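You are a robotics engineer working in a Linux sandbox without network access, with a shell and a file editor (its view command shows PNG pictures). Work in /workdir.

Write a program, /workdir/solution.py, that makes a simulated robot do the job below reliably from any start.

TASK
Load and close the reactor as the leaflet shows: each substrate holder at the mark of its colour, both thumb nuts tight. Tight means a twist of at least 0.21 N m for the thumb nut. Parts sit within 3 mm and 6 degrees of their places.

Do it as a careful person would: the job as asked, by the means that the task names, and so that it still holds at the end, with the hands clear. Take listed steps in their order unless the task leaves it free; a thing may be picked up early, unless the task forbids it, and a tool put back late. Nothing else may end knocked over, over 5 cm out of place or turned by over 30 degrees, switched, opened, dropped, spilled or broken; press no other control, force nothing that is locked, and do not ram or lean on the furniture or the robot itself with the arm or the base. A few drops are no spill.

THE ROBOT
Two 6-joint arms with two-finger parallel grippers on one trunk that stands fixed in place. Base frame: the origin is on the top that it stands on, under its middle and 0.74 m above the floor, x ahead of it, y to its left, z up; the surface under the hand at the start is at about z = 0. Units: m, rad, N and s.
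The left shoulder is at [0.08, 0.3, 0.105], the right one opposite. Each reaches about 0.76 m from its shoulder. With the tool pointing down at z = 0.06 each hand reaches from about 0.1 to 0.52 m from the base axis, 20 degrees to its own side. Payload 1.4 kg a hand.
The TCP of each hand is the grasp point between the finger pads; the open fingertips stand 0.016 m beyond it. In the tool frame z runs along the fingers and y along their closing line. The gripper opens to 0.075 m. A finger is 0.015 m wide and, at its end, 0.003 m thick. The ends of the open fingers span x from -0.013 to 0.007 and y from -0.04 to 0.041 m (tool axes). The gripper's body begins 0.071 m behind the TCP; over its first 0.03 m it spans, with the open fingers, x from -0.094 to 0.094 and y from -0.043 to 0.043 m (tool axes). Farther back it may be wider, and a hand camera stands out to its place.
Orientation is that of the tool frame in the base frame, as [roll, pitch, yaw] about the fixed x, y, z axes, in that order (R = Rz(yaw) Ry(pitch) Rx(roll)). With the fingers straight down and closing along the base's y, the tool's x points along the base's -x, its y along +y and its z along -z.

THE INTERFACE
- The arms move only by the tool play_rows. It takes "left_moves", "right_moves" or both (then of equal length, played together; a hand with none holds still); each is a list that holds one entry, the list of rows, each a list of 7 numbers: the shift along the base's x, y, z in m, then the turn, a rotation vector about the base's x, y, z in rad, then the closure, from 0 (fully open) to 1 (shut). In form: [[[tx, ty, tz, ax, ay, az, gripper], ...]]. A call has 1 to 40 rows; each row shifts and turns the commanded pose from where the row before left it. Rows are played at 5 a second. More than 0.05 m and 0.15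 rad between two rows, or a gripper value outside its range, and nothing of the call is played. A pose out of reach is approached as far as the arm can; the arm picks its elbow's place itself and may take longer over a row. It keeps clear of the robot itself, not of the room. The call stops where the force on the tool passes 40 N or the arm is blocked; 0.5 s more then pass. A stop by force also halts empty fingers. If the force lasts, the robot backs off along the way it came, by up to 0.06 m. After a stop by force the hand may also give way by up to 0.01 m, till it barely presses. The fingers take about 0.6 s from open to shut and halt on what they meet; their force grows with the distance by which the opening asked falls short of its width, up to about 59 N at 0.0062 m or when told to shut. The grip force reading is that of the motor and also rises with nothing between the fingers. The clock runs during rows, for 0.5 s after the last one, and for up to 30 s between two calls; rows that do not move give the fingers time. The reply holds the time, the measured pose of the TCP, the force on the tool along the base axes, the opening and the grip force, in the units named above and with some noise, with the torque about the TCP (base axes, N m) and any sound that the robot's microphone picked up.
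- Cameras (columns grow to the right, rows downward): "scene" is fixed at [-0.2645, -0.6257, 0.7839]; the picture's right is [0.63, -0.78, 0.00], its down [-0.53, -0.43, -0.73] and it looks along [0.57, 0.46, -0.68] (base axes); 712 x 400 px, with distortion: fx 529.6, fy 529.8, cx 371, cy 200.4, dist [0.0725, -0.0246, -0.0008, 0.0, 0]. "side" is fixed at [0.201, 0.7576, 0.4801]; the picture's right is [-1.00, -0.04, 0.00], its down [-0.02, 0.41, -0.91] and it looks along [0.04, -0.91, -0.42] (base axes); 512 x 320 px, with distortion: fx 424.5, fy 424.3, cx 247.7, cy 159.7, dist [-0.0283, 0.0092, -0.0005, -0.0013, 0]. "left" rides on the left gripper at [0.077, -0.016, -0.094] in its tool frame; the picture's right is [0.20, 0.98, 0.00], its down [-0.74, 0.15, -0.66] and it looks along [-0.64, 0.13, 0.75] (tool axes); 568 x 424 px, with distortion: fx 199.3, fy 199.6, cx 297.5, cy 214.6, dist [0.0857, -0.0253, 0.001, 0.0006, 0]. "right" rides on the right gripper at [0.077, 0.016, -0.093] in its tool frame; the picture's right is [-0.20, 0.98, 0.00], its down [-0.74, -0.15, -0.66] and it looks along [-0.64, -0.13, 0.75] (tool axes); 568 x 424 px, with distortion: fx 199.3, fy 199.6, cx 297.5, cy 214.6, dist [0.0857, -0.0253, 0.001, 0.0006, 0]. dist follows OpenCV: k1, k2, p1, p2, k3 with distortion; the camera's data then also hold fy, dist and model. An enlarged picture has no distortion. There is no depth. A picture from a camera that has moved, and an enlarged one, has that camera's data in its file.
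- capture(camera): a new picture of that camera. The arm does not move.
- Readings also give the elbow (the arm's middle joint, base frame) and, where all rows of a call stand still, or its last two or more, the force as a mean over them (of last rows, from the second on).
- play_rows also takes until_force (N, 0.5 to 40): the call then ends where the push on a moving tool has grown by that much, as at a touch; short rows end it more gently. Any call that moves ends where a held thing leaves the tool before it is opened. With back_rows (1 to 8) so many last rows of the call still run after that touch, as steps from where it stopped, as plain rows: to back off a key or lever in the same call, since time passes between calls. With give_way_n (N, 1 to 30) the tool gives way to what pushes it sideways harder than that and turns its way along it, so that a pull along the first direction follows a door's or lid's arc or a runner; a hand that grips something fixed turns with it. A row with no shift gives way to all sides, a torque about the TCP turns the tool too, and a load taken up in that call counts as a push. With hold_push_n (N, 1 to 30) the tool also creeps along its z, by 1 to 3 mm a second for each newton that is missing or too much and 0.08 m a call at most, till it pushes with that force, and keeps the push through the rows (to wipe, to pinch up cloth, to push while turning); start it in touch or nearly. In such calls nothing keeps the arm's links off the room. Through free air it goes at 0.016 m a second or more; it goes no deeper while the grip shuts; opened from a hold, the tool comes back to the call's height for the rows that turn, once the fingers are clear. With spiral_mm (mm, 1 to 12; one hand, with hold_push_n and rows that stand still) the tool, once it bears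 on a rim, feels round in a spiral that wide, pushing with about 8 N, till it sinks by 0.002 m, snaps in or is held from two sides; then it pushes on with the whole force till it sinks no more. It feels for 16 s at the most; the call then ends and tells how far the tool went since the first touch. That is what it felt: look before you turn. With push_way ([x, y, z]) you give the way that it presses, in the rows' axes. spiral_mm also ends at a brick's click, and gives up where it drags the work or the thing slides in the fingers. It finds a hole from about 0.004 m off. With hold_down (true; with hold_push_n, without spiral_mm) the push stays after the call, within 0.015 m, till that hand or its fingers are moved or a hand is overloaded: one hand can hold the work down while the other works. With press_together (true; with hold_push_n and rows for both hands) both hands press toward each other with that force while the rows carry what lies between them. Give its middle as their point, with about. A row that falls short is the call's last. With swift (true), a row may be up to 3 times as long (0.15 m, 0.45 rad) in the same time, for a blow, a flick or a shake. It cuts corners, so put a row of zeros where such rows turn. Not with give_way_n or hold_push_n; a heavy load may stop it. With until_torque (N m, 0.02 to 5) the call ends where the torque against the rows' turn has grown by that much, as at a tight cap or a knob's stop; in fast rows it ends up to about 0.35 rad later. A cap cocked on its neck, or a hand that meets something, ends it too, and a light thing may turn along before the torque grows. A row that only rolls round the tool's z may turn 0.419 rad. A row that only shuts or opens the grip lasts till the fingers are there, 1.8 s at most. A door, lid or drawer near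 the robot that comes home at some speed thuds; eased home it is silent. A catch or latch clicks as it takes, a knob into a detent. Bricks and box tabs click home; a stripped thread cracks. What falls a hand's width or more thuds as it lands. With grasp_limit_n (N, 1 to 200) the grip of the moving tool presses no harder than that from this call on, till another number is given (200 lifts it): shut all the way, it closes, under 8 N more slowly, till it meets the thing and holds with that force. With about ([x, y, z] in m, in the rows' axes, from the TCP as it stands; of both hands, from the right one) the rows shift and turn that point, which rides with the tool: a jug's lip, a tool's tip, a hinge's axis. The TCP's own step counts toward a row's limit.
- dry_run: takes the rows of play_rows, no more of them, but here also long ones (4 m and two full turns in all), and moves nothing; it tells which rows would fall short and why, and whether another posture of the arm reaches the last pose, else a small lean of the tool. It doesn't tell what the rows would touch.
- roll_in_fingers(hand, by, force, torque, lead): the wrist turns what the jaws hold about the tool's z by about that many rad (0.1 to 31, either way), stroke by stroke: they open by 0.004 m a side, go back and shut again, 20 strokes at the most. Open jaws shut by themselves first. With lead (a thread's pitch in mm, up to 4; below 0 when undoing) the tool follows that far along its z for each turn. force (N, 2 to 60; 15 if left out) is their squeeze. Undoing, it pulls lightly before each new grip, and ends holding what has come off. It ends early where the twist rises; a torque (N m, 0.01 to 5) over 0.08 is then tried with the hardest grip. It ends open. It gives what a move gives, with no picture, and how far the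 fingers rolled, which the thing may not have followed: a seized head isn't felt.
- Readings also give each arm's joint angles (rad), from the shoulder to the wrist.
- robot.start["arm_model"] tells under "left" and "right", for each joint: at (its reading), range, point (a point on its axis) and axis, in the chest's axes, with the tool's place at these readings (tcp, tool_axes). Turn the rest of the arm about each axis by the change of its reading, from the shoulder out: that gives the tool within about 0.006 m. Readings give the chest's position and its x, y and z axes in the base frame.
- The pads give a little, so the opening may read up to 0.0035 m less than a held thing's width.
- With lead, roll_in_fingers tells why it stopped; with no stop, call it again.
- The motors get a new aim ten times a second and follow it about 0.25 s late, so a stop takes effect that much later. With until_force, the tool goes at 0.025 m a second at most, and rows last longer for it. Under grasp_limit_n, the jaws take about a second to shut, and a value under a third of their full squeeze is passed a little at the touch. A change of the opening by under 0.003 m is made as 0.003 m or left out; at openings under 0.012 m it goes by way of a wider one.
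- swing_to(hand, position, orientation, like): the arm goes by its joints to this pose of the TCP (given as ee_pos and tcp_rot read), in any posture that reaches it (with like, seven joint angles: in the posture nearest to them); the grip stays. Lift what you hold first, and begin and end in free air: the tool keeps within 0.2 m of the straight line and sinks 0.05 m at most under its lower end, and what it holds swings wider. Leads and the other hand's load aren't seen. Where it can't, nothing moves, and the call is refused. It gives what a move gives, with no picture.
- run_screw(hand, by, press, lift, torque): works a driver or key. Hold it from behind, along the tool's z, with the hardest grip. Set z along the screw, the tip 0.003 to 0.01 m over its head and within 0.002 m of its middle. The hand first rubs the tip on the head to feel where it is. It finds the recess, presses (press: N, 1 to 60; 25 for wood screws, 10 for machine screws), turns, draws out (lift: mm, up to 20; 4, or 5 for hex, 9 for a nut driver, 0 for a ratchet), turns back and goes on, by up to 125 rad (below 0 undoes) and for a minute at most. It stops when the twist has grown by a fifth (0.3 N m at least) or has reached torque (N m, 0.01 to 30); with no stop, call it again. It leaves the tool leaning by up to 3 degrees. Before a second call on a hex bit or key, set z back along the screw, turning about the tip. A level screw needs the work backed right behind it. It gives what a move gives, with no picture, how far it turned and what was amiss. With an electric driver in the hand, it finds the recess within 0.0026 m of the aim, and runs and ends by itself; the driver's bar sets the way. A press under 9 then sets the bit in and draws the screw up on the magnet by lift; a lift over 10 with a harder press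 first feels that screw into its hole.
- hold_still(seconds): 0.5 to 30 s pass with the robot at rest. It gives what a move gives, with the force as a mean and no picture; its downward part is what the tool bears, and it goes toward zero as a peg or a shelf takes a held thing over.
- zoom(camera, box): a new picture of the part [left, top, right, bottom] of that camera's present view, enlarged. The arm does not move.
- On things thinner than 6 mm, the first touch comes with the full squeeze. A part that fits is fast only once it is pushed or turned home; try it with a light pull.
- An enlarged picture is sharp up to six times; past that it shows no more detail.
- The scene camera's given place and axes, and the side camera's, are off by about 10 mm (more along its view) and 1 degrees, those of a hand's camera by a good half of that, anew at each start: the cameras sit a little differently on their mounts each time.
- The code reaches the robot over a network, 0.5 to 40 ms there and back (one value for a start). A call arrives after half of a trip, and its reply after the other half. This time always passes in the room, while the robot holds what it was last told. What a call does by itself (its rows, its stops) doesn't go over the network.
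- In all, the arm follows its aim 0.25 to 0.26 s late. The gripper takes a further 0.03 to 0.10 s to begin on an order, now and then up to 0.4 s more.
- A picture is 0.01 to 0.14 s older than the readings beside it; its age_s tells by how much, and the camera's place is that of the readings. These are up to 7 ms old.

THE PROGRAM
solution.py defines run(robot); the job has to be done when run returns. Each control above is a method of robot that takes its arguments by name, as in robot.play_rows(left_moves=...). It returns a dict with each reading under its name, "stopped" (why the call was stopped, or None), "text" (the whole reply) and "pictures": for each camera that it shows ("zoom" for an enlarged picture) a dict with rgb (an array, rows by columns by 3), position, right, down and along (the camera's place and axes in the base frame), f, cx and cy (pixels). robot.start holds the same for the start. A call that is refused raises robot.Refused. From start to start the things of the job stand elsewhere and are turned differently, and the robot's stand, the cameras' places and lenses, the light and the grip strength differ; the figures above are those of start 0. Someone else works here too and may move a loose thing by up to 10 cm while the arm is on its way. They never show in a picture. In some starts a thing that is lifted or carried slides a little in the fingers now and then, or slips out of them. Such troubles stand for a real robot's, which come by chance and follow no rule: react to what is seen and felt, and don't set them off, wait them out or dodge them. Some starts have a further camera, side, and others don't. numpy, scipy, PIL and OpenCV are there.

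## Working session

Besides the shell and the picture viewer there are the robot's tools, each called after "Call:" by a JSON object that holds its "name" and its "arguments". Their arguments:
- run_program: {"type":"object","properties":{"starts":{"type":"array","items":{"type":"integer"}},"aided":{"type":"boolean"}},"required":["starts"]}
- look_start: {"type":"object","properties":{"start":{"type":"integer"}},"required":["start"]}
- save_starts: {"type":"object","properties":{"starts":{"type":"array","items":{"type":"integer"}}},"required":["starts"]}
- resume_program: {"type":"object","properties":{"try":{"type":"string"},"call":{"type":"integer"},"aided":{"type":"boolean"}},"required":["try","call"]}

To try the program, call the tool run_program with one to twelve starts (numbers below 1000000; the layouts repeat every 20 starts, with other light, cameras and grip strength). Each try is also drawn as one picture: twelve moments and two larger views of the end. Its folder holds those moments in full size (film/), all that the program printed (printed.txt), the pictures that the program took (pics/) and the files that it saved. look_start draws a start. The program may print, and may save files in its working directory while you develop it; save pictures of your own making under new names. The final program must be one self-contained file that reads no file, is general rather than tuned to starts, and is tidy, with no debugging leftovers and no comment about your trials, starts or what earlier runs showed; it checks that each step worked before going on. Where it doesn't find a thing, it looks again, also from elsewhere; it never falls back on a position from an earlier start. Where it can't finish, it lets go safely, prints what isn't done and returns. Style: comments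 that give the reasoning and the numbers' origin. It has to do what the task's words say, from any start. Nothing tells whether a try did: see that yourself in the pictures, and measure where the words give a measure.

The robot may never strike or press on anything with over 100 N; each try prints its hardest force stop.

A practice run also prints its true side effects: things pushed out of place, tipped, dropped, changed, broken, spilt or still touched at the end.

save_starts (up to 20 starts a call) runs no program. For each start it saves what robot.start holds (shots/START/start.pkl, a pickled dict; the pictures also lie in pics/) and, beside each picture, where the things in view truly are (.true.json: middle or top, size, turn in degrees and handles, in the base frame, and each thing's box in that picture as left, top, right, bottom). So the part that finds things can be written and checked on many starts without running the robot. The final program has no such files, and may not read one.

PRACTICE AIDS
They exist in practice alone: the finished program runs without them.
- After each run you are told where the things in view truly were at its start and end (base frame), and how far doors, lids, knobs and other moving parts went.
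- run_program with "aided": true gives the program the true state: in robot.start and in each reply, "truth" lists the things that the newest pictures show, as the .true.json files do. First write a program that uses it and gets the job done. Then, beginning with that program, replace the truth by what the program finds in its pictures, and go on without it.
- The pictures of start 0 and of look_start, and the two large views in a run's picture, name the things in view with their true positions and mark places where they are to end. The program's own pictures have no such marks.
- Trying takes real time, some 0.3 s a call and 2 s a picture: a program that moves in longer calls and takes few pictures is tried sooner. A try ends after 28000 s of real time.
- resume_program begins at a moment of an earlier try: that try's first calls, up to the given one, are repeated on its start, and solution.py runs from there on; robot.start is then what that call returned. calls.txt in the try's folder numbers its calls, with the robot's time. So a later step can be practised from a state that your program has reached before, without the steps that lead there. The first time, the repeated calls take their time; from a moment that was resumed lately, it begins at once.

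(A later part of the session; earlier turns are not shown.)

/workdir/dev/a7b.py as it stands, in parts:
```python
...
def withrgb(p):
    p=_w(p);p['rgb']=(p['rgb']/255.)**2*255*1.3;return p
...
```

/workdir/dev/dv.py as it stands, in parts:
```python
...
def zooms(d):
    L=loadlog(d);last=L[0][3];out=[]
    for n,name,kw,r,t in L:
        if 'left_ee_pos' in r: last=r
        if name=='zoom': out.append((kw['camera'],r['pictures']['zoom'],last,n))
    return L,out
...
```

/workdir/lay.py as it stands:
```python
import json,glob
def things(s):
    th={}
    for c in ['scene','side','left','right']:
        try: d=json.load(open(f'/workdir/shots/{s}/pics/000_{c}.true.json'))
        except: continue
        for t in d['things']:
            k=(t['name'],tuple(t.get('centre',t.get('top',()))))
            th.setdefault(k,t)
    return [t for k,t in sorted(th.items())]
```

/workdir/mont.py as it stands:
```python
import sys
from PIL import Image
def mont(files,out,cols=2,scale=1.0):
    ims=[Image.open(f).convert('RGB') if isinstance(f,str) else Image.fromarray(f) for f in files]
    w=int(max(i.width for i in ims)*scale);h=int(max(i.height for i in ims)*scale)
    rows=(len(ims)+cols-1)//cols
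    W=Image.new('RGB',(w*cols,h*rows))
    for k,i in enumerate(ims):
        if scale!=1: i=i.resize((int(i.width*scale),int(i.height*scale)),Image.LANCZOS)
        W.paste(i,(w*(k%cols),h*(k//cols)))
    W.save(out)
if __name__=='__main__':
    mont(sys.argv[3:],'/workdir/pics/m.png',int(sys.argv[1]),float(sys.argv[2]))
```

```bash
cd /workdir && cat src/30_fit.py
```

```text
# ---------------------------------------------------------------------------------------------
# Fitting shapes to the edges in pictures
# ---------------------------------------------------------------------------------------------

class Body:
    """A shape at a pose in the base frame."""

    def __init__(self, shape, frame):
        self.shape, self.frame = shape, frame

    @property
    def at(self):
        return self.frame[:3, 3]

    @property
    def axis(self):
        return self.frame[:3, 2]

    def hides(self, eye, points, grow):
        back = inverse(self.frame)
        eye, points = apply(back, eye), apply(back, points)
        hidden = np.zeros(len(points), bool)
        for solid in self.shape.solids:
            hidden |= solid.hides(eye, points, grow)
        return hidden

    def edges_in(self, view, others=()):
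        """Points, directions (both in the body's axes) and weights of the edges in view."""
        edges = self.shape.edges
        sight = unit(apply(inverse(self.frame), view.at) - edges[:, :3])
        first, second = (sight * edges[:, 6:9]).sum(1), (sight * edges[:, 9:12]).sum(1)
        # A crease next to a face that is seen edge-on can't be told from the outline.
        weights = np.where(first * second < 0, 1.0, edges[:, 12] * (np.minimum(first, second) > 0.1))
        edges, weights = edges[weights > 0], weights[weights > 0]
        points = apply(self.frame, edges[:, :3])
        shown = view.contains(points)
        for body in [self] + [other for other in others if other is not self]:
            grow = -0.15 * MM if body is self else 0.7 * MM
            shown[shown] = ~body.hides(view.at, points[shown], grow)
        return edges[shown, :3], edges[shown, 3:6], weights[shown]


class View:
    """A picture without distortion; frame holds its right, down and along axes and its place."""

    def __init__(self, picture, frame):
        self.rgb = picture['rgb']
        self.focal = picture['f']
        self.centre = np.array([picture['cx'], picture['cy']]) - 0.5  # given from the pixels' corner
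        self.size = np.array(self.rgb.shape[1::-1])
        self.frame = frame
        # A lens blurs light, not grey levels: only in light does an edge keep its place.
        self.light = cv2.GaussianBlur(self.rgb.astype(np.float32) ** 2, (0, 0), 0.8)

    @property
    def at(self):
        return self.frame[:3, 3]

    def project(self, points):
        local = (points - self.at) @ self.frame[:3, :3]
        return self.focal * local[..., :2] / np.maximum(local[..., 2:], MM) + self.centre

    def rays(self, pixels):
        flat = (np.asarray(pixels) - self.centre) / self.focal
        return unit(flat @ self.frame[:3, :2].T + self.frame[:3, 2])

    def on_level(self, pixels, height):
        rays = self.rays(pixels)
        return self.at + rays * (height - self.at[2]) / np.minimum(rays[..., 2:], -1e-3)

    def contains(self, points, border=4):
        pixels = self.project(points)
        return ((pixels > border) & (pixels < self.size - 1 - border)).all(-1)

    def pixels_per_metre(self, point):
        return self.focal / max((point - self.at) @ self.frame[:3, 2], 0.03)

    def sample(self, pixels, image=None):
        return cv2.remap(self.light if image is None else image, pixels.astype(np.float32), None,
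                         cv2.INTER_LINEAR, borderMode=cv2.BORDER_REPLICATE)

    def edge_normals(self, points, directions):
        """Pixels of edge points, the edges' normals in the picture, and by how many pixels each
        edge moves across itself per metre that its point moves."""
        pixels = self.project(points)
        along = unit(self.project(points + 1e-4 * directions) - pixels)
        normals = along[:, ::-1] * [1, -1]
        depth = (points - self.at) @ self.frame[:3, 2]
        rate = np.c_[self.focal * normals, -((pixels - self.centre) * normals).sum(1)]
        return pixels, normals, rate @ self.frame[:3, :3].T / depth[:, None]

    def nearest_edges(self, pixels, normals, reach):
        """Offset of the likeliest edge along each normal, and how distinct it is (0 to 1)."""
        steps = np.arange(-math.ceil(reach) - 2, math.ceil(reach) + 3)
        line = pixels[:, None] + steps[:, None] * normals[:, None]
        aside = 1.5 * (normals[:, ::-1] * [1, -1])[:, None]
        left, middle, right = (self.sample(line + k * aside) for k in (-1, 0, 1))
        profile = (left + middle + right) / 3
        across = np.linalg.norm(profile[:, 2:] - profile[:, :-2], axis=2) / 2
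        lengthwise = np.linalg.norm(right - left, axis=2)[:, 2:-2] / 3
        before, here, after = across[:, :-2], across[:, 1:-1], across[:, 2:]
        # Grain gives slopes of about 1 grey level a pixel; an edge that runs askew counts less.
        slope = (here - 1.5 * lengthwise) / (2 * np.sqrt(profile[:, 2:-2].mean(2) + 25))
        slope = np.maximum(slope - 0.7, 0) * ((here >= before) & (here > after))
        distinct = slope / (slope + 3)
        best = (distinct * np.exp(-0.7 * (steps[2:-2] / reach) ** 2)).argmax(1)
        pick = np.arange(len(pixels)), best
        bend = np.minimum(before[pick] - 2 * here[pick] + after[pick], -1e-6)
        fine = np.clip(0.5 * (before[pick] - after[pick]) / bend, -0.5, 0.5)
        return steps[2:-2][best] + fine, distinct[pick]


def leeway(shift, turn):
    """Inverse covariance of a pose from its spreads (one number, or one for each base axis)."""
    return np.diag(np.concatenate([np.ones(3) * shift, np.ones(3) * turn]) ** -2.0)


def fit(views, bodies, free, reaches, others=()):
    """Move the views and bodies in free ({thing: leeway}) until the bodies' edges lie on those
    in the pictures. Edges are sought within each of the reaches (m) in turn.
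    Returns the covariance of each pose that was moved."""
    slot = {thing: slice(6 * i, 6 * i + 6) for i, thing in enumerate(free)}
    expected = {thing: thing.frame for thing in free}
    scene = list(bodies) + list(others)
    for reach in reaches:
        matches = []
        for view, body in itertools.product(views, bodies):
            points, directions, weights = body.edges_in(view, scene)
            if len(points) < 6:
                continue
            pixels, normals, _ = view.edge_normals(apply(body.frame, points),
                                                   directions @ body.frame[:3, :3].T)
            width = np.clip(reach * view.pixels_per_metre(body.at), 1.5, 60)
            offsets, distinct = view.nearest_edges(pixels, normals, width)
            matches.append((view, body, points, directions, pixels + offsets[:, None] * normals,
                            weights * distinct, width))
        for tighten in (1.0, 0.5, 0.3):
            matrix, vector = np.zeros((6 * len(free),) * 2), np.zeros(6 * len(free))
            for thing, weight in free.items():
                matrix[slot[thing], slot[thing]] = weight
                vector[slot[thing]] = weight @ step_between(thing.frame, expected[thing])
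            for view, body, points, directions, found, weights, width in matches:
                points = apply(body.frame, points)
                pixels, normals, rate = view.edge_normals(points, directions @ body.frame[:3, :3].T)
                misses = ((found - pixels) * normals).sum(1)
                rows = np.zeros((len(points), len(vector)))
                for thing, sign in ((body, 1), (view, -1)):
                    if thing in slot:
                        rows[:, slot[thing]] = sign * np.c_[rate, np.cross(points - thing.at, rate)]
                # Neighbouring points share their errors, so each counts as good to 1.5 pixels only.
                trust = weights / (1 + (misses / (tighten * width)) ** 2) ** 2 / max(1.5, width / 3) ** 2
                matrix += rows.T @ (rows * trust[:, None])
                vector += rows.T @ (misses * trust)
            step = np.linalg.solve(matrix, vector)
            for thing in free:
                thing.frame = moved(thing.frame, step[slot[thing]])
    covariance = np.linalg.inv(matrix)
    return {thing: covariance[slot[thing], slot[thing]] for thing in free}


def support(view, body, others=(), within=0.6 * MM):
    """The share of the body's visible edges that the picture bears out, and their number."""
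    points, directions, weights = body.edges_in(view, others)
    if len(points) < 6:
        return 0.0, 0
    pixels, normals, _ = view.edge_normals(apply(body.frame, points), directions @ body.frame[:3, :3].T)
    width = max(1.2, within * view.pixels_per_metre(body.at))
    offsets, distinct = view.nearest_edges(pixels, normals, width)
    borne_out = np.minimum(2.5 * distinct, 1) * (np.abs(offsets) < width)
    return float(borne_out @ weights / weights.sum()), len(points)
```

```bash
cd /workdir && cat src/40_arm.py; cat dev/dv.py dev/log.py
```

```text
# ---------------------------------------------------------------------------------------------
# The arms
# ---------------------------------------------------------------------------------------------

class Trouble(Exception):
    """A step did not work; the caller looks again and tries anew."""


class Halted(Trouble):
    """The robot ended a move before its last row."""


def turns_about(axis, point, angles):
    """Frames (one for each angle) that turn about base axis 0, 1 or 2 through a point."""
    i, j = (axis + 1) % 3, (axis + 2) % 3
    frames = np.tile(np.eye(4), np.shape(angles) + (1, 1))
    frames[..., i, i] = frames[..., j, j] = np.cos(angles)
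    frames[..., j, i] = np.sin(angles)
    frames[..., i, j] = -frames[..., j, i]
    frames[..., :3, 3] = point - frames[..., :3, :3] @ point
    return frames


def spread(frames, points):
    """The points (n x 3) as carried by each of the frames."""
    return np.asarray(points) @ np.swapaxes(frames[..., :3, :3], -1, -2) + frames[..., None, :3, 3]


def squared_up(axes):
    """The rotation matrix nearest to three rounded axes."""
    u, _, v = np.linalg.svd(np.array(axes, float).T)
    return u @ v


class Linkage:
    """Kinematics of an arm as its motors read it. All methods also take stacks of poses."""

    JOINTS = [0, 1, 3, 4, 5, 6]  # the third of the seven readings is a dummy
    # In this posture the joints' axes lie along the base's z, y, y, y, x and z.
    SQUARE = np.array([0, 0, 1, 1, 1, 0]) * math.pi / 2
    AXES = (2, 1, 1, 1, 0, 2)

    def __init__(self, start, name):
        model = start['arm_model'][name]
        at, points, axes, self.range = (np.array(model[key], float)[self.JOINTS]
                                        for key in ('at', 'point', 'axis', 'range'))
        frame = pose(squared_up(start['chest axes']), start['chest position'])
        self.points, self.signs = np.zeros((6, 3)), np.zeros(6)
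        for i in range(6):
            self.points[i] = apply(frame, points[i])
            self.signs[i] = np.sign((frame[:3, :3] @ axes[i])[self.AXES[i]])
            turn = rot(unit(axes[i]) * (self.SQUARE[i] - at[i]))
            frame = frame @ pose(turn, points[i] - turn @ points[i])
        self.square_tool = frame @ pose(squared_up(model['tool_axes']), model['tcp'])
        self.wrist = np.append(self.points[5, :2], self.points[4, 2])  # where the last two axes meet

    def links(self, joints):
        angles = (joints - self.SQUARE) * self.signs
        turns = (turns_about(self.AXES[i], self.points[i], angles[..., i]) for i in range(6))
        return list(itertools.accumulate(turns, np.matmul))

    def forward(self, joints):
        return self.links(joints)[-1] @ self.square_tool

    def backward(self, tools):
        """Joint angles with the elbow up; not a number where the arm is too short."""
        motion = tools @ inverse(self.square_tool)
        wrist = spread(motion, [self.wrist])[..., 0, :] - self.points[0]
        swing = np.arctan2(wrist[..., 1], wrist[..., 0])
        motion = turns_about(2, self.points[0], -swing) @ motion
        pitch = np.arctan2(motion[..., 0, 2], motion[..., 2, 2])
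        tilt = -np.arcsin(np.clip(motion[..., 1, 2], -1, 1))
        roll = np.arctan2(motion[..., 1, 0], motion[..., 1, 1])

        def flat(point):  # in the arm's plane, a turn about y multiplies z + ix by exp(i angle)
            return point[..., 2] + 1j * point[..., 0]

        shoulder, elbow, cuff = flat(self.points[1:4])
        upper, lower = elbow - shoulder, cuff - elbow
        aim = (flat(spread(motion, [self.wrist])[..., 0, :]) - shoulder
               - (flat(self.wrist) - cuff) * np.exp(1j * pitch))
        cosine = (abs(aim) ** 2 - abs(upper) ** 2 - abs(lower) ** 2) / abs(2 * upper * lower)
        bend = np.arccos(np.clip(cosine, -1, 1)) - np.angle(lower / upper)
        lift = np.angle(aim / (upper + lower * np.exp(1j * bend)))
        angles = np.stack([swing, lift, bend, pitch - lift - bend, tilt, roll], -1)
        return np.where(np.abs(cosine)[..., None] < 1, angles * self.signs + self.SQUARE, np.nan)

    def rates(self, joints, point):
        """Shift of a point on the hand, and the hand's turn, per radian of each joint (6 x 6)."""
        columns = []
        for i, link in enumerate(self.links(joints)):
            axis = link[:3, self.AXES[i]] * self.signs[i]
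            columns.append(np.append(np.cross(axis, point - apply(link, self.points[i])), axis))
        return np.array(columns).T

    def spare(self, joints):
        """How far the joint nearest to an end of its range is from it."""
        spare = np.minimum(joints - self.range[:, 0], self.range[:, 1] - joints)
        spare[..., [2, 4]] -= 0.25  # these two end where the arm loses a degree of freedom
        return np.nan_to_num(spare.min(-1), nan=-1.0)


class Arm:
    """One arm with its hand and camera. Poses given to it and by it are true ones: its readings
    are corrected by 18 errors (a zero for each joint, a step of the base, a step of the tool)."""

    ERROR_SPREAD = np.repeat([0.025, 0.05, 8 * MM, 0.006, 1 * MM, 0.005], 3)
    # Friction holds a joint until its command leads by this much (rad), going up or going down.
    LEAD_UP = np.array([5, 9, 11, 8, 9, 7]) * 0.001
    LEAD_DOWN = np.array([5, 15, 11, 10, 9, 7]) * -0.001

    def __init__(self, robot, name):
        self.robot, self.name = robot, name
        self.side = 1 if name == 'left' else -1
        self.linkage = Linkage(robot.start, name)
        self.errors = np.zeros(18)
        self.closure = 0.0
        self.take_readings(robot.start)
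        self.command = self.joints
        self.nominal_mount = inverse(self.read_tool) @ self.camera_as_read(robot.start['pictures'][name])
        self.mount = self.nominal_mount

    @staticmethod
    def camera_as_read(picture):
        return pose(squared_up([picture[key] for key in ('right', 'down', 'along')]), picture['position'])

    def take_readings(self, reply):
        roll, pitch, yaw = reply[self.name + '_tcp_rot']
        self.read_tool = pose(rot(UP * yaw) @ rot(EY * pitch) @ rot(EX * roll), reply[self.name + '_ee_pos'])
        self.joints = self.linkage.backward(self.read_tool)
        self.opening = reply[self.name + '_width']
        self.force = np.array(reply[self.name + '_contact_force'])
        self.torque = np.array(reply[self.name + '_moment'])

    def corrections(self):
        return moved(np.eye(4), self.errors[6:12]), moved(np.eye(4), self.errors[12:])

    def tool_at(self, joints):
        base, tip = self.corrections()
        return base @ self.linkage.forward(joints + self.errors[:6]) @ tip

    def joints_for(self, tools):
        base, tip = self.corrections()
        return self.linkage.backward(inverse(base) @ tools @ inverse(tip)) - self.errors[:6]

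    def error_rates(self, joints):
        """The camera's step per unit of each error (6 x 18)."""
        tool = self.tool_at(joints)
        axes, camera = tool[:3, :3], (tool @ self.mount)[:3, 3]
        rates = np.zeros((6, 18))
        rates[:, :6] = self.linkage.rates(joints + self.errors[:6], camera - self.errors[6:9])
        rates[:, 6:12], rates[:, 12:] = np.eye(6), np.kron(np.eye(2), axes)
        rates[:3, 9:12] = np.cross(np.eye(3), camera).T
        rates[:3, 15:] = np.cross(axes.T, camera - tool[:3, 3]).T
        return rates

    @property
    def tool(self):
        return self.tool_at(self.joints)

    def hand(self):
        return Body(hand_shape(max(self.opening, 0.0)), self.tool)

    def balls(self, joints):
        """Centres and radii of balls that enclose the arm: five for its foot and upper arm,
        five for the forearm and wrist, five for the hand and its camera."""
        links, points = self.linkage.links(joints + self.errors[:6]), self.linkage.points
        centres = [spread(links[0], points[:1]), spread(links[1], np.linspace(points[1], points[2], 4)),
                   spread(links[2], np.linspace(points[2], points[3], 5)[1:]),
                   spread(links[3], [points[4] + 0.015 * EX]),
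                   spread(links[5] @ self.linkage.square_tool,
                          [(-0.044, 0, -0.165), (-0.044, 0, -0.115), (-0.044, 0, -0.062),
                           (-0.008, 0, -0.012), self.mount[:3, 3] + [0.006, 0, -0.007]])]
        radii = [0.06, 0.055, 0.04, 0.04, 0.06, 0.045, 0.045, 0.045, 0.05, 0.05, 0.045, 0.045, 0.075, 0.04, 0.025]
        return np.concatenate(centres, axis=-2) + self.errors[6:9], np.array(radii)

    def play(self, commands, **options):
        """Command the joint angles in turn, one a row."""
        commands = np.array(commands)
        if (self.linkage.spare(commands) <= 0).any():
            raise Trouble(f'the {self.name} arm cannot reach there')
        for first in range(0, len(commands), 40):
            batch = commands[first:first + 40]
            tools = self.linkage.forward(np.vstack([self.command, batch]))
            rows = [step_between(a, b).tolist() + [self.closure] for a, b in zip(tools, tools[1:])]
            reply = self.robot.play_rows(**{self.name + '_moves': [rows]}, **options)
            self.take_readings(reply)
            self.command = batch[-1]
            if reply['stopped'] or 'out of reach' in reply['text']:
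                self.command = self.joints
                raise Halted(f"the {self.name} arm stopped: {reply['stopped'] or 'out of reach'}")
        return reply

    def follow(self, waypoints, pace=0.035):
        """Go through the joint angles at up to pace metres a row, easing in and out."""
        corners = [self.command] + list(waypoints)
        path = np.vstack([np.linspace(a, b, 20) for a, b in zip(corners, corners[1:])])
        tools = self.linkage.forward(path)
        steps = np.array([step_between(a, b) for a, b in zip(tools, tools[1:])])
        # A row may turn by 0.15 rad at the most.
        rows = np.maximum(np.linalg.norm(steps[:, :3], axis=1) / pace,
                          np.linalg.norm(steps[:, 3:], axis=1) / 0.135)
        done = np.append(0, np.cumsum(rows + 1e-9))
        shares = np.cumsum([0.4] + [1] * max(0, math.ceil(done[-1] - 1.2)) + [0.6, 0.2])
        self.play(np.array([np.interp(shares / shares[-1] * done[-1], done, joint) for joint in path.T]).T)

    def look(self, points=None, margin=0.0):
        """A view from the hand's camera, enlarged to the points and margin metres around them."""
        whole = self.robot.start['pictures'][self.name]
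        size = np.array(whole['rgb'].shape[1::-1])
        low, high = np.zeros(2), size
        if points is not None:
            local = apply(inverse(self.tool @ self.mount), points)
            local[:, 2] = np.maximum(local[:, 2], 0.03)
            flat = np.clip(local[:, :2] / local[:, 2:], -1.5, 1.5)
            square = (flat ** 2).sum(1, keepdims=True)
            bulge = 1 + whole['dist'][0] * square + whole['dist'][1] * square ** 2
            pixels = whole['f'] * flat * bulge + [whole['cx'], whole['cy']]
            around = whole['f'] * margin * np.sqrt(1 + square) / local[:, 2:]
            low, high = np.maximum((pixels - around).min(0), 0), np.minimum((pixels + around).max(0), size)
            half = np.maximum(high - low, size / 6) / 2  # past six times there is no more detail
            middle = np.clip((low + high) / 2, half, size - half)
            low, high = middle - half, middle + half
        box = [int(round(edge)) for edge in (*low, *high)]
        picture = self.robot.zoom(camera=self.name, box=box)['pictures']['zoom']
        # Soft joints creep at rest, so the camera's place is the freshest reading there is.
        self.joints = self.linkage.backward(self.camera_as_read(picture) @ inverse(self.nominal_mount))
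        view = View(picture, self.tool @ self.mount)
        view.hand = self.hand()
        return view


import sys,glob,pickle,time
sys.path.insert(0,'/workdir/dev');sys.path.insert(0,'/workdir')
for _f in sorted(glob.glob('/workdir/src/*.py')): exec(compile(open(_f).read(),_f,'exec'))
from log import loadlog,withrgb
from mont import mont
from lay import things
np.set_printoptions(precision=2,suppress=True,linewidth=200)
def camframe(p):
    U,_,V=np.linalg.svd(np.array([p['right'],p['down'],p['along']]).T);return pose(U@V,p['position'])
def draw(view,bodies,others=(),up=1):
    im=cv2.resize(view.rgb,None,fx=up,fy=up,interpolation=cv2.INTER_CUBIC)
    for b in bodies:
        P,_,w=b.edges_in(view,list(bodies)+list(others))
        for u,ww in zip(view.project(apply(b.frame,P)),w):
            u=(u+.5)*up-.5
            cv2.circle(im,(int(round(u[0]*16)),int(round(u[1]*16))),12,(255,0,0) if ww==1 else (255,255,0),-1,cv2.LINE_AA,4)
    return im
def show(ims,cols=3,scale=1): mont(ims,'/workdir/pics/m.png',cols,scale)
def zooms(d):
    L=loadlog(d);last=L[0][3];out=[]
    for n,name,kw,r,t in L:
        if 'left_ee_pos' in r: last=r
        if name=='zoom': out.append((kw['camera'],r['pictures']['zoom'],last,n))
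    return L,out
def shape_ba(mk,p,groups,reach=0.001,iters=4,prior=2.0):
    """groups: list of (views, body, others); each group has a free pose. Returns params."""
    p=np.array(p,float);p0=p.copy()
    for it in range(iters):
        S=mk(p);D=[]
        for k in range(len(p)):
            for e in(1e-4,-1e-4):
                q=p.copy();q[k]+=e;E=mk(q).edges
                if len(E)==len(S.edges): D.append((E[:,:3]-S.edges[:,:3])/e);break
        D=np.array(D);key={tuple(e[:6]):i for i,e in enumerate(S.edges)}
        H=np.diag(np.ones(len(p))/np.array(prior)**2);g=H@(p0-p);rs=[]
        for views,b,oth in groups:
            b.shape=S;fit(views,[b],{b:leeway(.01,.1)},[reach*1.5,reach],oth)
            Hs=np.zeros((len(p)+6,)*2);gs=np.zeros(len(p)+6);Hs[-6:,-6:]=leeway(.01,.1)
            for v in views:
                P,T,w=b.edges_in(v,oth)
                if len(P)<6: continue
                idx=[key[tuple(np.r_[a,c])] for a,c in zip(P,T)]
                W=apply(b.frame,P);u,n,rate=v.edge_normals(W,T@b.frame[:3,:3].T)
                wd=max(1.5,reach*v.pixels_per_metre(b.at));o,d=v.nearest_edges(u,n,wd)
                Jm=np.c_[np.einsum('kni,ni->nk',D[:,idx],rate@b.frame[:3,:3]),rate,np.cross(W-b.at,rate)]
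                tr=w*d/(1+(o/wd/.5)**2)**2;Hs+=Jm.T@(Jm*tr[:,None]);gs+=Jm.T@(o*tr);rs+=list(np.abs(o[d>.3]))
            n=len(p);X=Hs[:n,n:]@np.linalg.inv(Hs[n:,n:]);H+=Hs[:n,:n]-X@Hs[n:,:n];g+=gs[:n]-X@gs[n:]
        p=p+np.linalg.solve(H,g)
    print(p,'+-',np.sqrt(np.diag(np.linalg.inv(H))),'med px',np.median(rs));return p
def ba2(mk,p,prior,groups,reaches,lee=leeway(.01,.015)):
    """groups: [frame,[(view,arg)...]] ; frame is refined in place (group[0])"""
    p=np.array(p,float);p0=p.copy();F0=[g[0] for g in groups];n=len(p);prior=np.ones(n)*prior
    for it,reach in enumerate(reaches):
        N=n+6*len(groups);H=np.zeros((N,N));g=np.zeros(N);H[:n,:n]=np.diag(prior**-2.)*(1e6 if it<2 else 1);g[:n]=H[:n,:n]@(p0-p);cache={};rs=[]
        for gi,G in enumerate(groups):
            sl=slice(n+6*gi,n+6*gi+6);le=G[2] if len(G)>2 else lee;H[sl,sl]=le;g[sl]=le@step_between(G[0],F0[gi])
            for v,arg in G[1]:
                if arg not in cache:
                    S=mk(p,arg);D=[]
                    for k in range(n):
                        for e in(1e-4,-1e-4):
                            q=p.copy();q[k]+=e;E=mk(q,arg).edges
                            if len(E)==len(S.edges): D.append((E[:,:3]-S.edges[:,:3])/e);break
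                        else: D.append(S.edges[:,:3]*0)
                    cache[arg]=S,np.array(D),{tuple(e[:6]):i for i,e in enumerate(S.edges)}
                S,D,key=cache[arg];b=Body(S,G[0]);P,T,w=b.edges_in(v)
                if len(P)<6: continue
                idx=[key[tuple(np.r_[a,c])] for a,c in zip(P,T)]
                W=apply(b.frame,P);u,nn,rate=v.edge_normals(W,T@b.frame[:3,:3].T)
                wd=max(1.5,reach*v.pixels_per_metre(b.at));o,d=v.nearest_edges(u,nn,wd)
                Jm=np.zeros((len(P),N));Jm[:,:n]=np.einsum('kni,ni->nk',D[:,idx],rate@b.frame[:3,:3]);Jm[:,sl]=np.c_[rate,np.cross(W-b.at,rate)]
                tr=w*d/(1+(o/wd/.7)**2)**2/max(1.5,wd/3)**2;H+=Jm.T@(Jm*tr[:,None]);g+=Jm.T@(o*tr);rs+=list(np.abs(o[d>.3]))
        x=np.linalg.solve(H,g);p=p+x[:n]
        for gi,G in enumerate(groups): G[0]=moved(G[0],x[n+6*gi:n+6*gi+6])
    print(p,'\n+-',np.sqrt(np.diag(np.linalg.inv(H))[:n]),'med px',np.median(rs),[step_between(a,G[0])*1e3 for a,G in zip(F0,groups)][:4]);return p
import pickle,time,cv2
import numpy as np
class Log:
    def __init__(s,robot):
        s._r=robot;s.start=robot.start;s.Refused=robot.Refused;s._f=open('log.pkl','wb');s._n=0
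        s._put('start',{},robot.start)
    def _put(s,name,kw,r):
        d=dict(r);d['pictures']={c:{k:v for k,v in p.items() if k!='rgb'} for c,p in r.get('pictures',{}).items()}
        pickle.dump((s._n,name,kw,d,time.time()),s._f);s._f.flush();s._n+=1
    def __getattr__(s,name):
        def f(**kw):
            r=getattr(s._r,name)(**kw);s._put(name,kw,r);return r
        return f
def loadlog(d):
    import glob
    out=[]
    with open(d+'/log.pkl','rb') as f:
        while True:
            try: out.append(pickle.load(f))
            except Exception: break
    files=[f for f in sorted(glob.glob(d+'/pics/*.png'),key=lambda f:int(f.split('/')[-1].split('_')[0])) if '/000_' not in f]
    k=0
    for n,name,kw,r,t in out:
        for c,p in r['pictures'].items():
            if n==0: p['file']=f'{d}/pics/000_{c}.png'
            elif k<len(files): p['file']=files[k];k+=1
    return out
def withrgb(p):
    p=dict(p);p['rgb']=cv2.imread(p['file'])[:,:,::-1].copy();return p
Error model (found): joint offsets sd 30 mrad (j4-6 up to 90), cam mount 5mm/7mrad, base 8mm/8mrad, little sag; rest <1.5mm. Single block view has ~4 mrad (about block) + 1mm depth noise. cx,cy are from pixel corner (-0.5).
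Block (mm): plate 240x100x10; body 220x70.4, top z 56.2; bores x=0,+-56 r18.35; studs x=+-98 r4 top 116; marks x+-14, y -24..-35 (blue x=-56, orange, green +56 in starts seen).
src/10_geom,20_shape,30_fit written (View, Body, fit, support). dev/dv.py = dev helpers (draw, show, zooms, shape_ba).
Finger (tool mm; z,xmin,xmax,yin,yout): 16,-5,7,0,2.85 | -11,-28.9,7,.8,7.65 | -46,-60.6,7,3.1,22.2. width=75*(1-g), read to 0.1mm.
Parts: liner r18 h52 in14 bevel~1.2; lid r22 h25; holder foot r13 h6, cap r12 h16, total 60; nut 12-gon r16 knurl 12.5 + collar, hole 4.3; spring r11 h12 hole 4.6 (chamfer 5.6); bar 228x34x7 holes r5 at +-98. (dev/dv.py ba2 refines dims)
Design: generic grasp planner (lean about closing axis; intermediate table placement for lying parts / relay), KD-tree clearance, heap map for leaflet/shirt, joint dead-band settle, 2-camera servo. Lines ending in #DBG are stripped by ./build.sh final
```

```bash
cd /workdir && cat lay.py mont.py solution.py | head -150; python -c "
from lay import things
import json
for t in things(4) if isinstance(things(4),list) else things(4).items(): print(json.dumps(t)[:420])
"; ls runs shots/4 shots/4/pics
```

```text
import json,glob
def things(s):
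    th={}
    for c in ['scene','side','left','right']:
        try: d=json.load(open(f'/workdir/shots/{s}/pics/000_{c}.true.json'))
        except: continue
        for t in d['things']:
            k=(t['name'],tuple(t.get('centre',t.get('top',()))))
            th.setdefault(k,t)
    return [t for k,t in sorted(th.items())]
import sys
from PIL import Image
def mont(files,out,cols=2,scale=1.0):
    ims=[Image.open(f).convert('RGB') if isinstance(f,str) else Image.fromarray(f) for f in files]
    w=int(max(i.width for i in ims)*scale);h=int(max(i.height for i in ims)*scale)
    rows=(len(ims)+cols-1)//cols
    W=Image.new('RGB',(w*cols,h*rows))
    for k,i in enumerate(ims):
        if scale!=1: i=i.resize((int(i.width*scale),int(i.height*scale)),Image.LANCZOS)
        W.paste(i,(w*(k%cols),h*(k//cols)))
    W.save(out)
if __name__=='__main__':
    mont(sys.argv[3:],'/workdir/pics/m.png',int(sys.argv[1]),float(sys.argv[2]))
import numpy as np
from scipy.spatial.transform import Rotation as Rot
def rv(v): return Rot.from_rotvec(v).as_matrix()
def logr(R): return Rot.from_matrix(R).as_rotvec()
def pose(R,p):
    T=np.eye(4);T[:3,:3]=R;T[:3,3]=p;return T
J=[0,1,3,4,5,6]
class Kin:
    def __init__(s,start,hand):
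        m=start['arm_model'][hand]
        C=np.array(start['chest axes']).T;c=np.array(start['chest position'])
        s.q0=np.array(m['at'])[J];s.lim=np.array(m['range'])[J]
        s.pt=np.array(m['point'])[J]@C.T+c;s.ax=np.array(m['axis'])[J]@C.T
        s.ax/=np.linalg.norm(s.ax,axis=1)[:,None]
        R=Rot.from_matrix(C@np.array(m['tool_axes']).T).as_matrix()
        s.T0=pose(R,C@np.array(m['tcp'])+c)
    def fk(s,q,jac=False):
        T=np.eye(4);A=[];P=[]
        for i in range(6):
            A.append(T[:3,:3]@s.ax[i]);P.append(T[:3,:3]@s.pt[i]+T[:3,3])
            R=rv(s.ax[i]*(q[i]-s.q0[i]));T=T@pose(R,s.pt[i]-R@s.pt[i])
        T=T@s.T0
        if not jac: return T
        A=np.array(A);P=np.array(P)
        return T,np.vstack([np.cross(A,T[:3,3]-P).T,A.T])
    def ik(s,T,q=None):
        q=(s.q0 if q is None else q).copy()
        for _ in range(60):
            F,Jm=s.fk(q,True)
            e=np.r_[T[:3,3]-F[:3,3],logr(T[:3,:3]@F[:3,:3].T)]
            if np.abs(e).max()<1e-7: return q
            d=np.linalg.solve(Jm.T@Jm+1e-6*np.eye(6),Jm.T@e)
            q+=d*min(1,0.4/np.abs(d).max())
        return None
def readT(r,h): return pose(Rot.from_euler('xyz',r[h+'_tcp_rot']).as_matrix(),r[h+'_ee_pos'])
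DOWN=np.diag([-1.,1,-1])
def tool(yaw,lean): return rv([0,0,yaw])@rv([0,-lean,0])@DOWN
import pickle,time,cv2
import numpy as np
class Log:
    def __init__(s,robot):
        s._r=robot;s.start=robot.start;s.Refused=robot.Refused;s._f=open('log.pkl','wb');s._n=0
        s._put('start',{},robot.start)
    def _put(s,name,kw,r):
        d=dict(r);d['pictures']={c:{k:v for k,v in p.items() if k!='rgb'} for c,p in r.get('pictures',{}).items()}
        pickle.dump((s._n,name,kw,d,time.time()),s._f);s._f.flush();s._n+=1
    def __getattr__(s,name):
        def f(**kw):
            r=getattr(s._r,name)(**kw);s._put(name,kw,r);return r
        return f
def loadlog(d):
    import glob
    out=[]
    with open(d+'/log.pkl','rb') as f:
        while True:
            try: out.append(pickle.load(f))
            except Exception: break
    files=[f for f in sorted(glob.glob(d+'/pics/*.png'),key=lambda f:int(f.split('/')[-1].split('_')[0])) if '/000_' not in f]
    k=0
    for n,name,kw,r,t in out:
        for c,p in r['pictures'].items():
            if n==0: p['file']=f'{d}/pics/000_{c}.png'
            elif k<len(files): p['file']=files[k];k+=1
    return out
def withrgb(p):
    p=dict(p);p['rgb']=cv2.imread(p['file'])[:,:,::-1].copy();return p
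CAM={'left':([0.077,-0.016,-0.094],[[0.20,0.98,0],[-0.74,0.15,-0.66],[-0.64,0.13,0.75]]),'right':([0.077,0.016,-0.094],[[-0.20,0.98,0],[-0.74,-0.15,-0.66],[-0.64,-0.13,0.75]])}
class A:
    def __init__(s,robot,h):
        s.r=robot;s.h=h;s.K=Kin(robot.start,h);s.cmd=readT(robot.start,h);s.q=s.K.ik(s.cmd);s.g=0
        s.cam=pose(np.array(CAM[h][1]).T,CAM[h][0]);s.last=robot.start
    def play(s,Ts,**kw):
        rows=[]
        for T in Ts:
            rows.append([*map(float,T[:3,3]-s.cmd[:3,3]),*map(float,logr(T[:3,:3]@s.cmd[:3,:3].T)),s.g]);s.cmd=T
        for i in range(0,len(rows),40):
            s.last=s.r.play_rows(**{s.h+'_moves':[rows[i:i+40]]},**kw)
            t=s.last['text'].split('chest')[0].split('\n')[17:]
            t=[x for x in t if x and 'allow a turn' not in x]
            if s.last['stopped'] or t: print(s.last['stopped'],t)
        return s.last
    def goq(s,q):
        n=1
        while True:
            Ts=[s.K.fk(s.q+(q-s.q)*k/n) for k in range(n+1)]
            if all(np.linalg.norm(a[:3,3]-b[:3,3])<0.04 and np.linalg.norm(logr(a[:3,:3]@b[:3,:3].T))<0.14 for a,b in zip(Ts,Ts[1:])): break
            n+=1
        s.q=q;return s.play(Ts[1:]+Ts[-1:])
    def proj(s,T,P):
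        C=T@s.cam;X=(np.array(P)-C[:3,3])@C[:3,:3]
        return X[:,:2]/np.maximum(X[:,2:],1e-3)*205+[297,214]
    def zoomon(s,P,m=18):
        u=s.proj(s.cmd,P);lo=np.maximum(u.min(0)-m,0);hi=np.minimum(u.max(0)+m,[568,424])
        return s.r.zoom(camera=s.h,box=[int(lo[0]),int(lo[1]),int(hi[0]),int(hi[1])])
def corners(t):
    return np.array([rv([0,0,np.radians(t['yaw'])])@(np.array([i,j,k])*t['size']/2)+t['centre'] for i in(-1,1) for j in(-1,1) for k in (-1,1)])
def run(robot):
    robot=Log(robot);rng=np.random.default_rng(1)
    tr=robot.start['truth']
    arms={h:A(robot,h) for h in('left','right')}
    park=np.array([-0.3,-0.05,1.6,1.45,1.57,0])
    L,R=arms['left'],arms['right']
    R.goq(park)
    # hand shape from outside
    for yaw in (0,0.75,1.5,-0.75,-1.5):
        for g in (0,1):
            L.g=g;T=pose(tool(yaw,0),[0.28,0.25,0.165]);L.goq(L.K.ik(T))
            p=robot.start['pictures']['side']
            for c,hw in (([0.28,0.25,0.245],120),([0.28,0.25,0.185],48)):
                X=(np.array(c)-p['position'])@np.array([p['right'],p['down'],p['along']]).T
                u=X[:2]/X[2]*p['f']+[p['cx'],p['cy']]
                robot.zoom(camera='side',box=[int(max(0,u[0]-hw)),int(max(0,u[1]-hw*.9)),int(u[0]+hw),int(u[1]+hw*.9)])
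    for h,a in arms.items():
        a.goq(np.array([0.0,0.1,1.3,1.45,1.57+0.7,1.5]))
        for g in (0,.2,.4,.6,.8,1):
            a.g=g;a.play([a.cmd]*3);robot.zoom(camera=h,box=[0,0,568,424]);robot.zoom(camera=h,box=[170,150,426,342])
        a.g=0
        done=set()
        for t in tr:
            if t['name'] in done or t['name'] in('reactor block','reactor leaflet','clamp board','liner board') or (t['centre'][1]>0)!=(h=='left'): continue
            done.add(t['name'])
            c=np.array(t['centre']);az=np.arctan2(c[1]-a.K.pt[0][1],c[0]-0.06)
            for dy,ln in ((0,0.0),(1.3,-0.3),(-1.3,0.3)):
                Rr=tool(az+dy,ln)
                T=pose(Rr,[c[0],c[1],max(0.10,t['foot_top_z'][1]+0.04)]+np.array([np.cos(az+dy),np.sin(az+dy),0])*(0.01-ln*0.15))
                q=a.K.ik(T)
                if q is None or q[3]>1.52: continue
{"name": "blue substrate holder", "centre": [0.243, 0.134, 0.038], "size": [0.026, 0.026, 0.06], "yaw": 14.0, "tilt": 0, "foot_top_z": [0.008, 0.068], "box": [267, 171, 278, 193]}
{"name": "clamp bar", "centre": [0.336, -0.426, 0.024], "size": [0.228, 0.034, 0.007], "yaw": -90.0, "tilt": 0, "foot_top_z": [0.02, 0.027], "box": [400, 244, 483, 303]}
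{"name": "disc spring pack", "centre": [0.223, -0.453, 0.014], "size": [0.022, 0.022, 0.012], "yaw": -80.0, "tilt": 0, "foot_top_z": [0.008, 0.02], "box": [407, 297, 417, 308]}
{"name": "disc spring pack", "centre": [0.259, -0.304, 0.014], "size": [0.022, 0.022, 0.012], "yaw": 28.0, "tilt": 0, "foot_top_z": [0.008, 0.02], "box": [374, 257, 383, 267]}
{"name": "green substrate holder", "centre": [0.241, 0.224, 0.038], "size": [0.026, 0.026, 0.06], "yaw": -93.0, "tilt": 0, "foot_top_z": [0.008, 0.068], "box": [250, 159, 261, 181]}
{"name": "liner board", "centre": [0.312, 0.147, 0.004], "size": [0.22, 0.22, 0.008], "yaw": -93.0, "tilt": 0, "foot_top_z": [0.0, 0.008], "box": [240, 158, 324, 213]}
{"name": "liner lid", "centre": [0.309, 0.074, 0.021], "size": [0.044, 0.044, 0.025], "yaw": -93.0, "tilt": 0, "foot_top_z": [0.008, 0.033], "box": [296, 181, 312, 196]}
{"name": "liner lid", "centre": [0.312, 0.147, 0.021], "size": [0.044, 0.044, 0.025], "yaw": -93.0, "tilt": 0, "foot_top_z": [0.008, 0.033], "box": [283, 171, 299, 186]}
{"name": "liner lid", "centre": [0.316, 0.22, 0.021], "size": [0.044, 0.044, 0.025], "yaw": -93.0, "tilt": 0, "foot_top_z": [0.008, 0.033], "box": [271, 161, 286, 175]}
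{"name": "orange substrate holder", "centre": [0.251, 0.082, 0.038], "size": [0.026, 0.026, 0.06], "yaw": -111.0, "tilt": 0, "foot_top_z": [0.008, 0.068], "box": [280, 177, 291, 200]}
{"name": "reactor block", "centre": [0.273, -0.151, 0.058], "size": [0.24, 0.1, 0.116], "yaw": -6.0, "tilt": 0, "foot_top_z": [0.0, 0.116], "box": [293, 185, 392, 249]}
{"name": "thumb nut", "centre": [0.282, -0.514, 0.017], "size": [0.032, 0.032, 0.017], "yaw": -143.0, "tilt": 0, "foot_top_z": [0.008, 0.025], "box": [444, 297, 460, 311]}
{"name": "thumb nut", "centre": [0.408, -0.401, 0.009], "size": [0.032, 0.032, 0.017], "yaw": -74.0, "tilt": 0, "foot_top_z": [0.0, 0.017], "box": [445, 251, 458, 264]}
{"name": "white liner", "centre": [0.383, 0.071, 0.034], "size": [0.036, 0.036, 0.052], "yaw": -93.0, "tilt": 0, "foot_top_z": [0.008, 0.06], "box": [319, 166, 329, 186]}
{"name": "white liner", "centre": [0.391, 0.216, 0.034], "size": [0.036, 0.036, 0.052], "yaw": -93.0, "tilt": 0, "foot_top_z": [0.008, 0.06], "box": [293, 147, 306, 167]}
{"name": "white liner", "centre": [0.41, 0.133, 0.034], "size": [0.036, 0.036, 0.052], "yaw": 177.0, "tilt": 0, "foot_top_z": [0.008, 0.06], "box": [314, 155, 327, 176]}
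runs:
002_start0
003_start0
004_start14
004_start3
004_start8
005_start15

shots/4:
pics
start.pkl

shots/4/pics:
000_left.json
000_left.png
000_left.true.json
000_right.json
000_right.png
000_right.true.json
000_scene.json
000_scene.png
000_scene.true.json
000_side.json
000_side.png
000_side.true.json
```

View /workdir/start0/pics/000_scene.png

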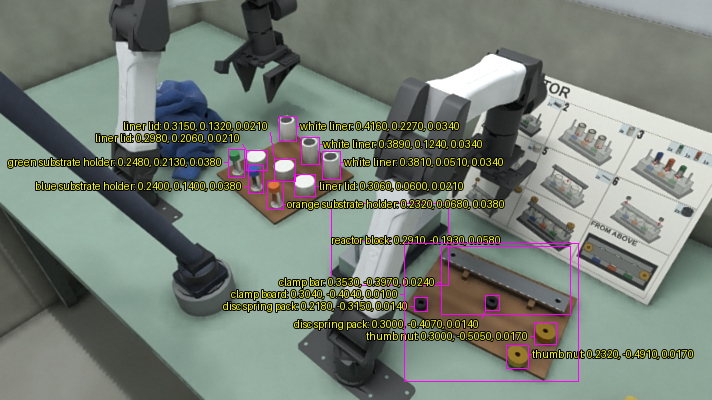

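```bash
cd /workdir && python - <<'E'
import sys;sys.path.insert(0,'dev')
from dv import *
L,Z=zooms('runs/005_start15')
for n,name,kw,r,t in L:
    if name=='zoom' and kw['camera']!='side' and n%7==0:
        p=withrgb(r['pictures']['zoom']);print(kw['box'],p['rgb'].shape,p['f'],p['cx'],p['cy'])
st=pickle.load(open('shots/3/start.pkl','rb'))
print(st['arm_model']['left']['range'])
print([r['text'] for n,name,kw,r,t in L if name=='play_rows'][3])
for s in range(20):
    st=pickle.load(open(f'shots/{s}/start.pkl','rb'));print(s,st['left_ee_pos'],st['right_ee_pos'],st['chest position'],np.array(st['pictures']['scene']['position']))
E
```

```text
[170, 150, 426, 342] (421, 568, 3) 448.0 283.1 143.7
[0, 0, 568, 424] (421, 568, 3) 198.1 302.9 216.2
[254, 115, 333, 220] (421, 568, 3) 814.2 300.2 399.1
[260, 96, 340, 198] (421, 568, 3) 847.3 273.5 491.4
[0, 0, 568, 424] (421, 568, 3) 198.1 302.9 216.2
[170, 150, 426, 342] (421, 568, 3) 448.0 283.1 143.7
[271, 125, 326, 181] (421, 568, 3) 1531.8 276.3 677.8
[[-2.58309, 3.01942], [-1.53589, 2.05949], [0.0, 0.0], [0.03491, 3.05433], [-1.53589, 1.53589], [0.03491, 3.10669], [-2.05949, 2.05949]]
time: 6.7
left_ee_pos: [0.282, 0.2485, 0.1639]
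left_tcp_rot: [-3.14, -0.002, -2.405]
left_contact_force: [1.6, -0.2, 1.0]
left_moment: [0.0, 0.0, -0.04]
left_width: 0.0749
left_finger_force: 0.1
left_joint angles: [0.084, -0.054, 0.0, 1.724, 1.471, 1.569, 0.822]
left_elbow: [0.066, 0.2991, 0.3689]
right_ee_pos: [0.2961, -0.3701, 0.1889]
right_tcp_rot: [3.138, 0.147, 2.842]
right_contact_force: [2.1, -0.1, 0.2]
right_moment: [-0.03, -0.06, -0.03]
right_width: 0.0749
right_finger_force: 0.1
right_joint angles: [-0.291, -0.035, 0.0, 1.59, 1.44, 1.569, 0.009]
right_elbow: [0.0699, -0.3029, 0.369]
left joints allow a turn about the tool's z of: [3.142, -1.222]
chest position: [-0.0001, 0.0001, 0.105]
chest axes: [[1.0, 0.0, 0.0], [0.0, 1.0, 0.0], [0.0, 0.0, 1.0]]
0 [0.396, 0.2946, 0.1209] [0.3981, -0.295, 0.1208] [-0.0002, 0.0, 0.1052] [-0.26 -0.63  0.78]
1 [0.3983, 0.2946, 0.1244] [0.3945, -0.2953, 0.1274] [0.0, 0.0001, 0.105] [-0.42 -0.94  0.79]
2 [0.3995, 0.2949, 0.1172] [0.3979, -0.2954, 0.1215] [0.0, -0.0001, 0.1049] [ 0.27 -0.61  0.9 ]
3 [0.3979, 0.2945, 0.1119] [0.4002, -0.2951, 0.1197] [-0.0, 0.0001, 0.1051] [-0.17 -0.63  0.77]
4 [0.3982, 0.2945, 0.1159] [0.399, -0.2941, 0.1207] [-0.0001, 0.0001, 0.1051] [-0.42 -1.04  0.83]
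5 [0.3973, 0.2952, 0.1161] [0.3985, -0.2949, 0.121] [-0.0, -0.0004, 0.1051] [-0.57 -0.87  1.32]
6 [0.4001, 0.2945, 0.1048] [0.3989, -0.2947, 0.1207] [0.0001, 0.0002, 0.1052] [-0.26 -0.58  0.74]
7 [0.4002, 0.2949, 0.1144] [0.399, -0.2949, 0.1205] [-0.0, -0.0001, 0.105] [-0.16  0.65  0.66]
8 [0.3977, 0.2948, 0.114] [0.3991, -0.2945, 0.1202] [0.0, 0.0, 0.1051] [-0.19 -0.92  0.92]
9 [0.3984, 0.294, 0.1154] [0.3983, -0.2946, 0.1207] [-0.0001, 0.0, 0.105] [ 0.01 -0.63  0.9 ]
10 [0.399, 0.2942, 0.1161] [0.3983, -0.2941, 0.1209] [0.0001, -0.0002, 0.1051] [-0.15 -0.77  0.73]
11 [0.3989, 0.2947, 0.1162] [0.3986, -0.2949, 0.1209] [0.0, 0.0, 0.105] [-0.29 -0.67  0.68]
12 [0.3982, 0.2946, 0.1173] [0.3984, -0.2944, 0.1206] [-0.0001, -0.0001, 0.1051] [-0.2 -0.7  0.7]
13 [0.398, 0.2946, 0.1269] [0.3966, -0.2949, 0.1267] [-0.0001, -0.0002, 0.105] [-0.25 -0.98  0.86]
14 [0.3939, 0.2942, 0.1214] [0.3974, -0.2948, 0.122] [0.0, 0.0001, 0.105] [-0.4  -0.68  1.55]
15 [0.3988, 0.2945, 0.1174] [0.3973, -0.2949, 0.1225] [-0.0001, 0.0001, 0.105] [-0.29 -0.68  0.68]
16 [0.3989, 0.2941, 0.1148] [0.3987, -0.2954, 0.1209] [0.0001, -0.0, 0.105] [ 0.05 -0.67  0.87]
17 [0.3966, 0.2946, 0.1157] [0.399, -0.3009, 0.1209] [-0.0001, 0.0001, 0.105] [-0.3  -1.01  1.52]
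18 [0.396, 0.2949, 0.109] [0.3998, -0.294, 0.1328] [-0.0, -0.0002, 0.105] [-0.29 -0.78  1.06]
19 [0.3988, 0.294, 0.1177] [0.3959, -0.2941, 0.1228] [-0.0, -0.0, 0.1048] [ 0.54 -0.61  0.82]
```

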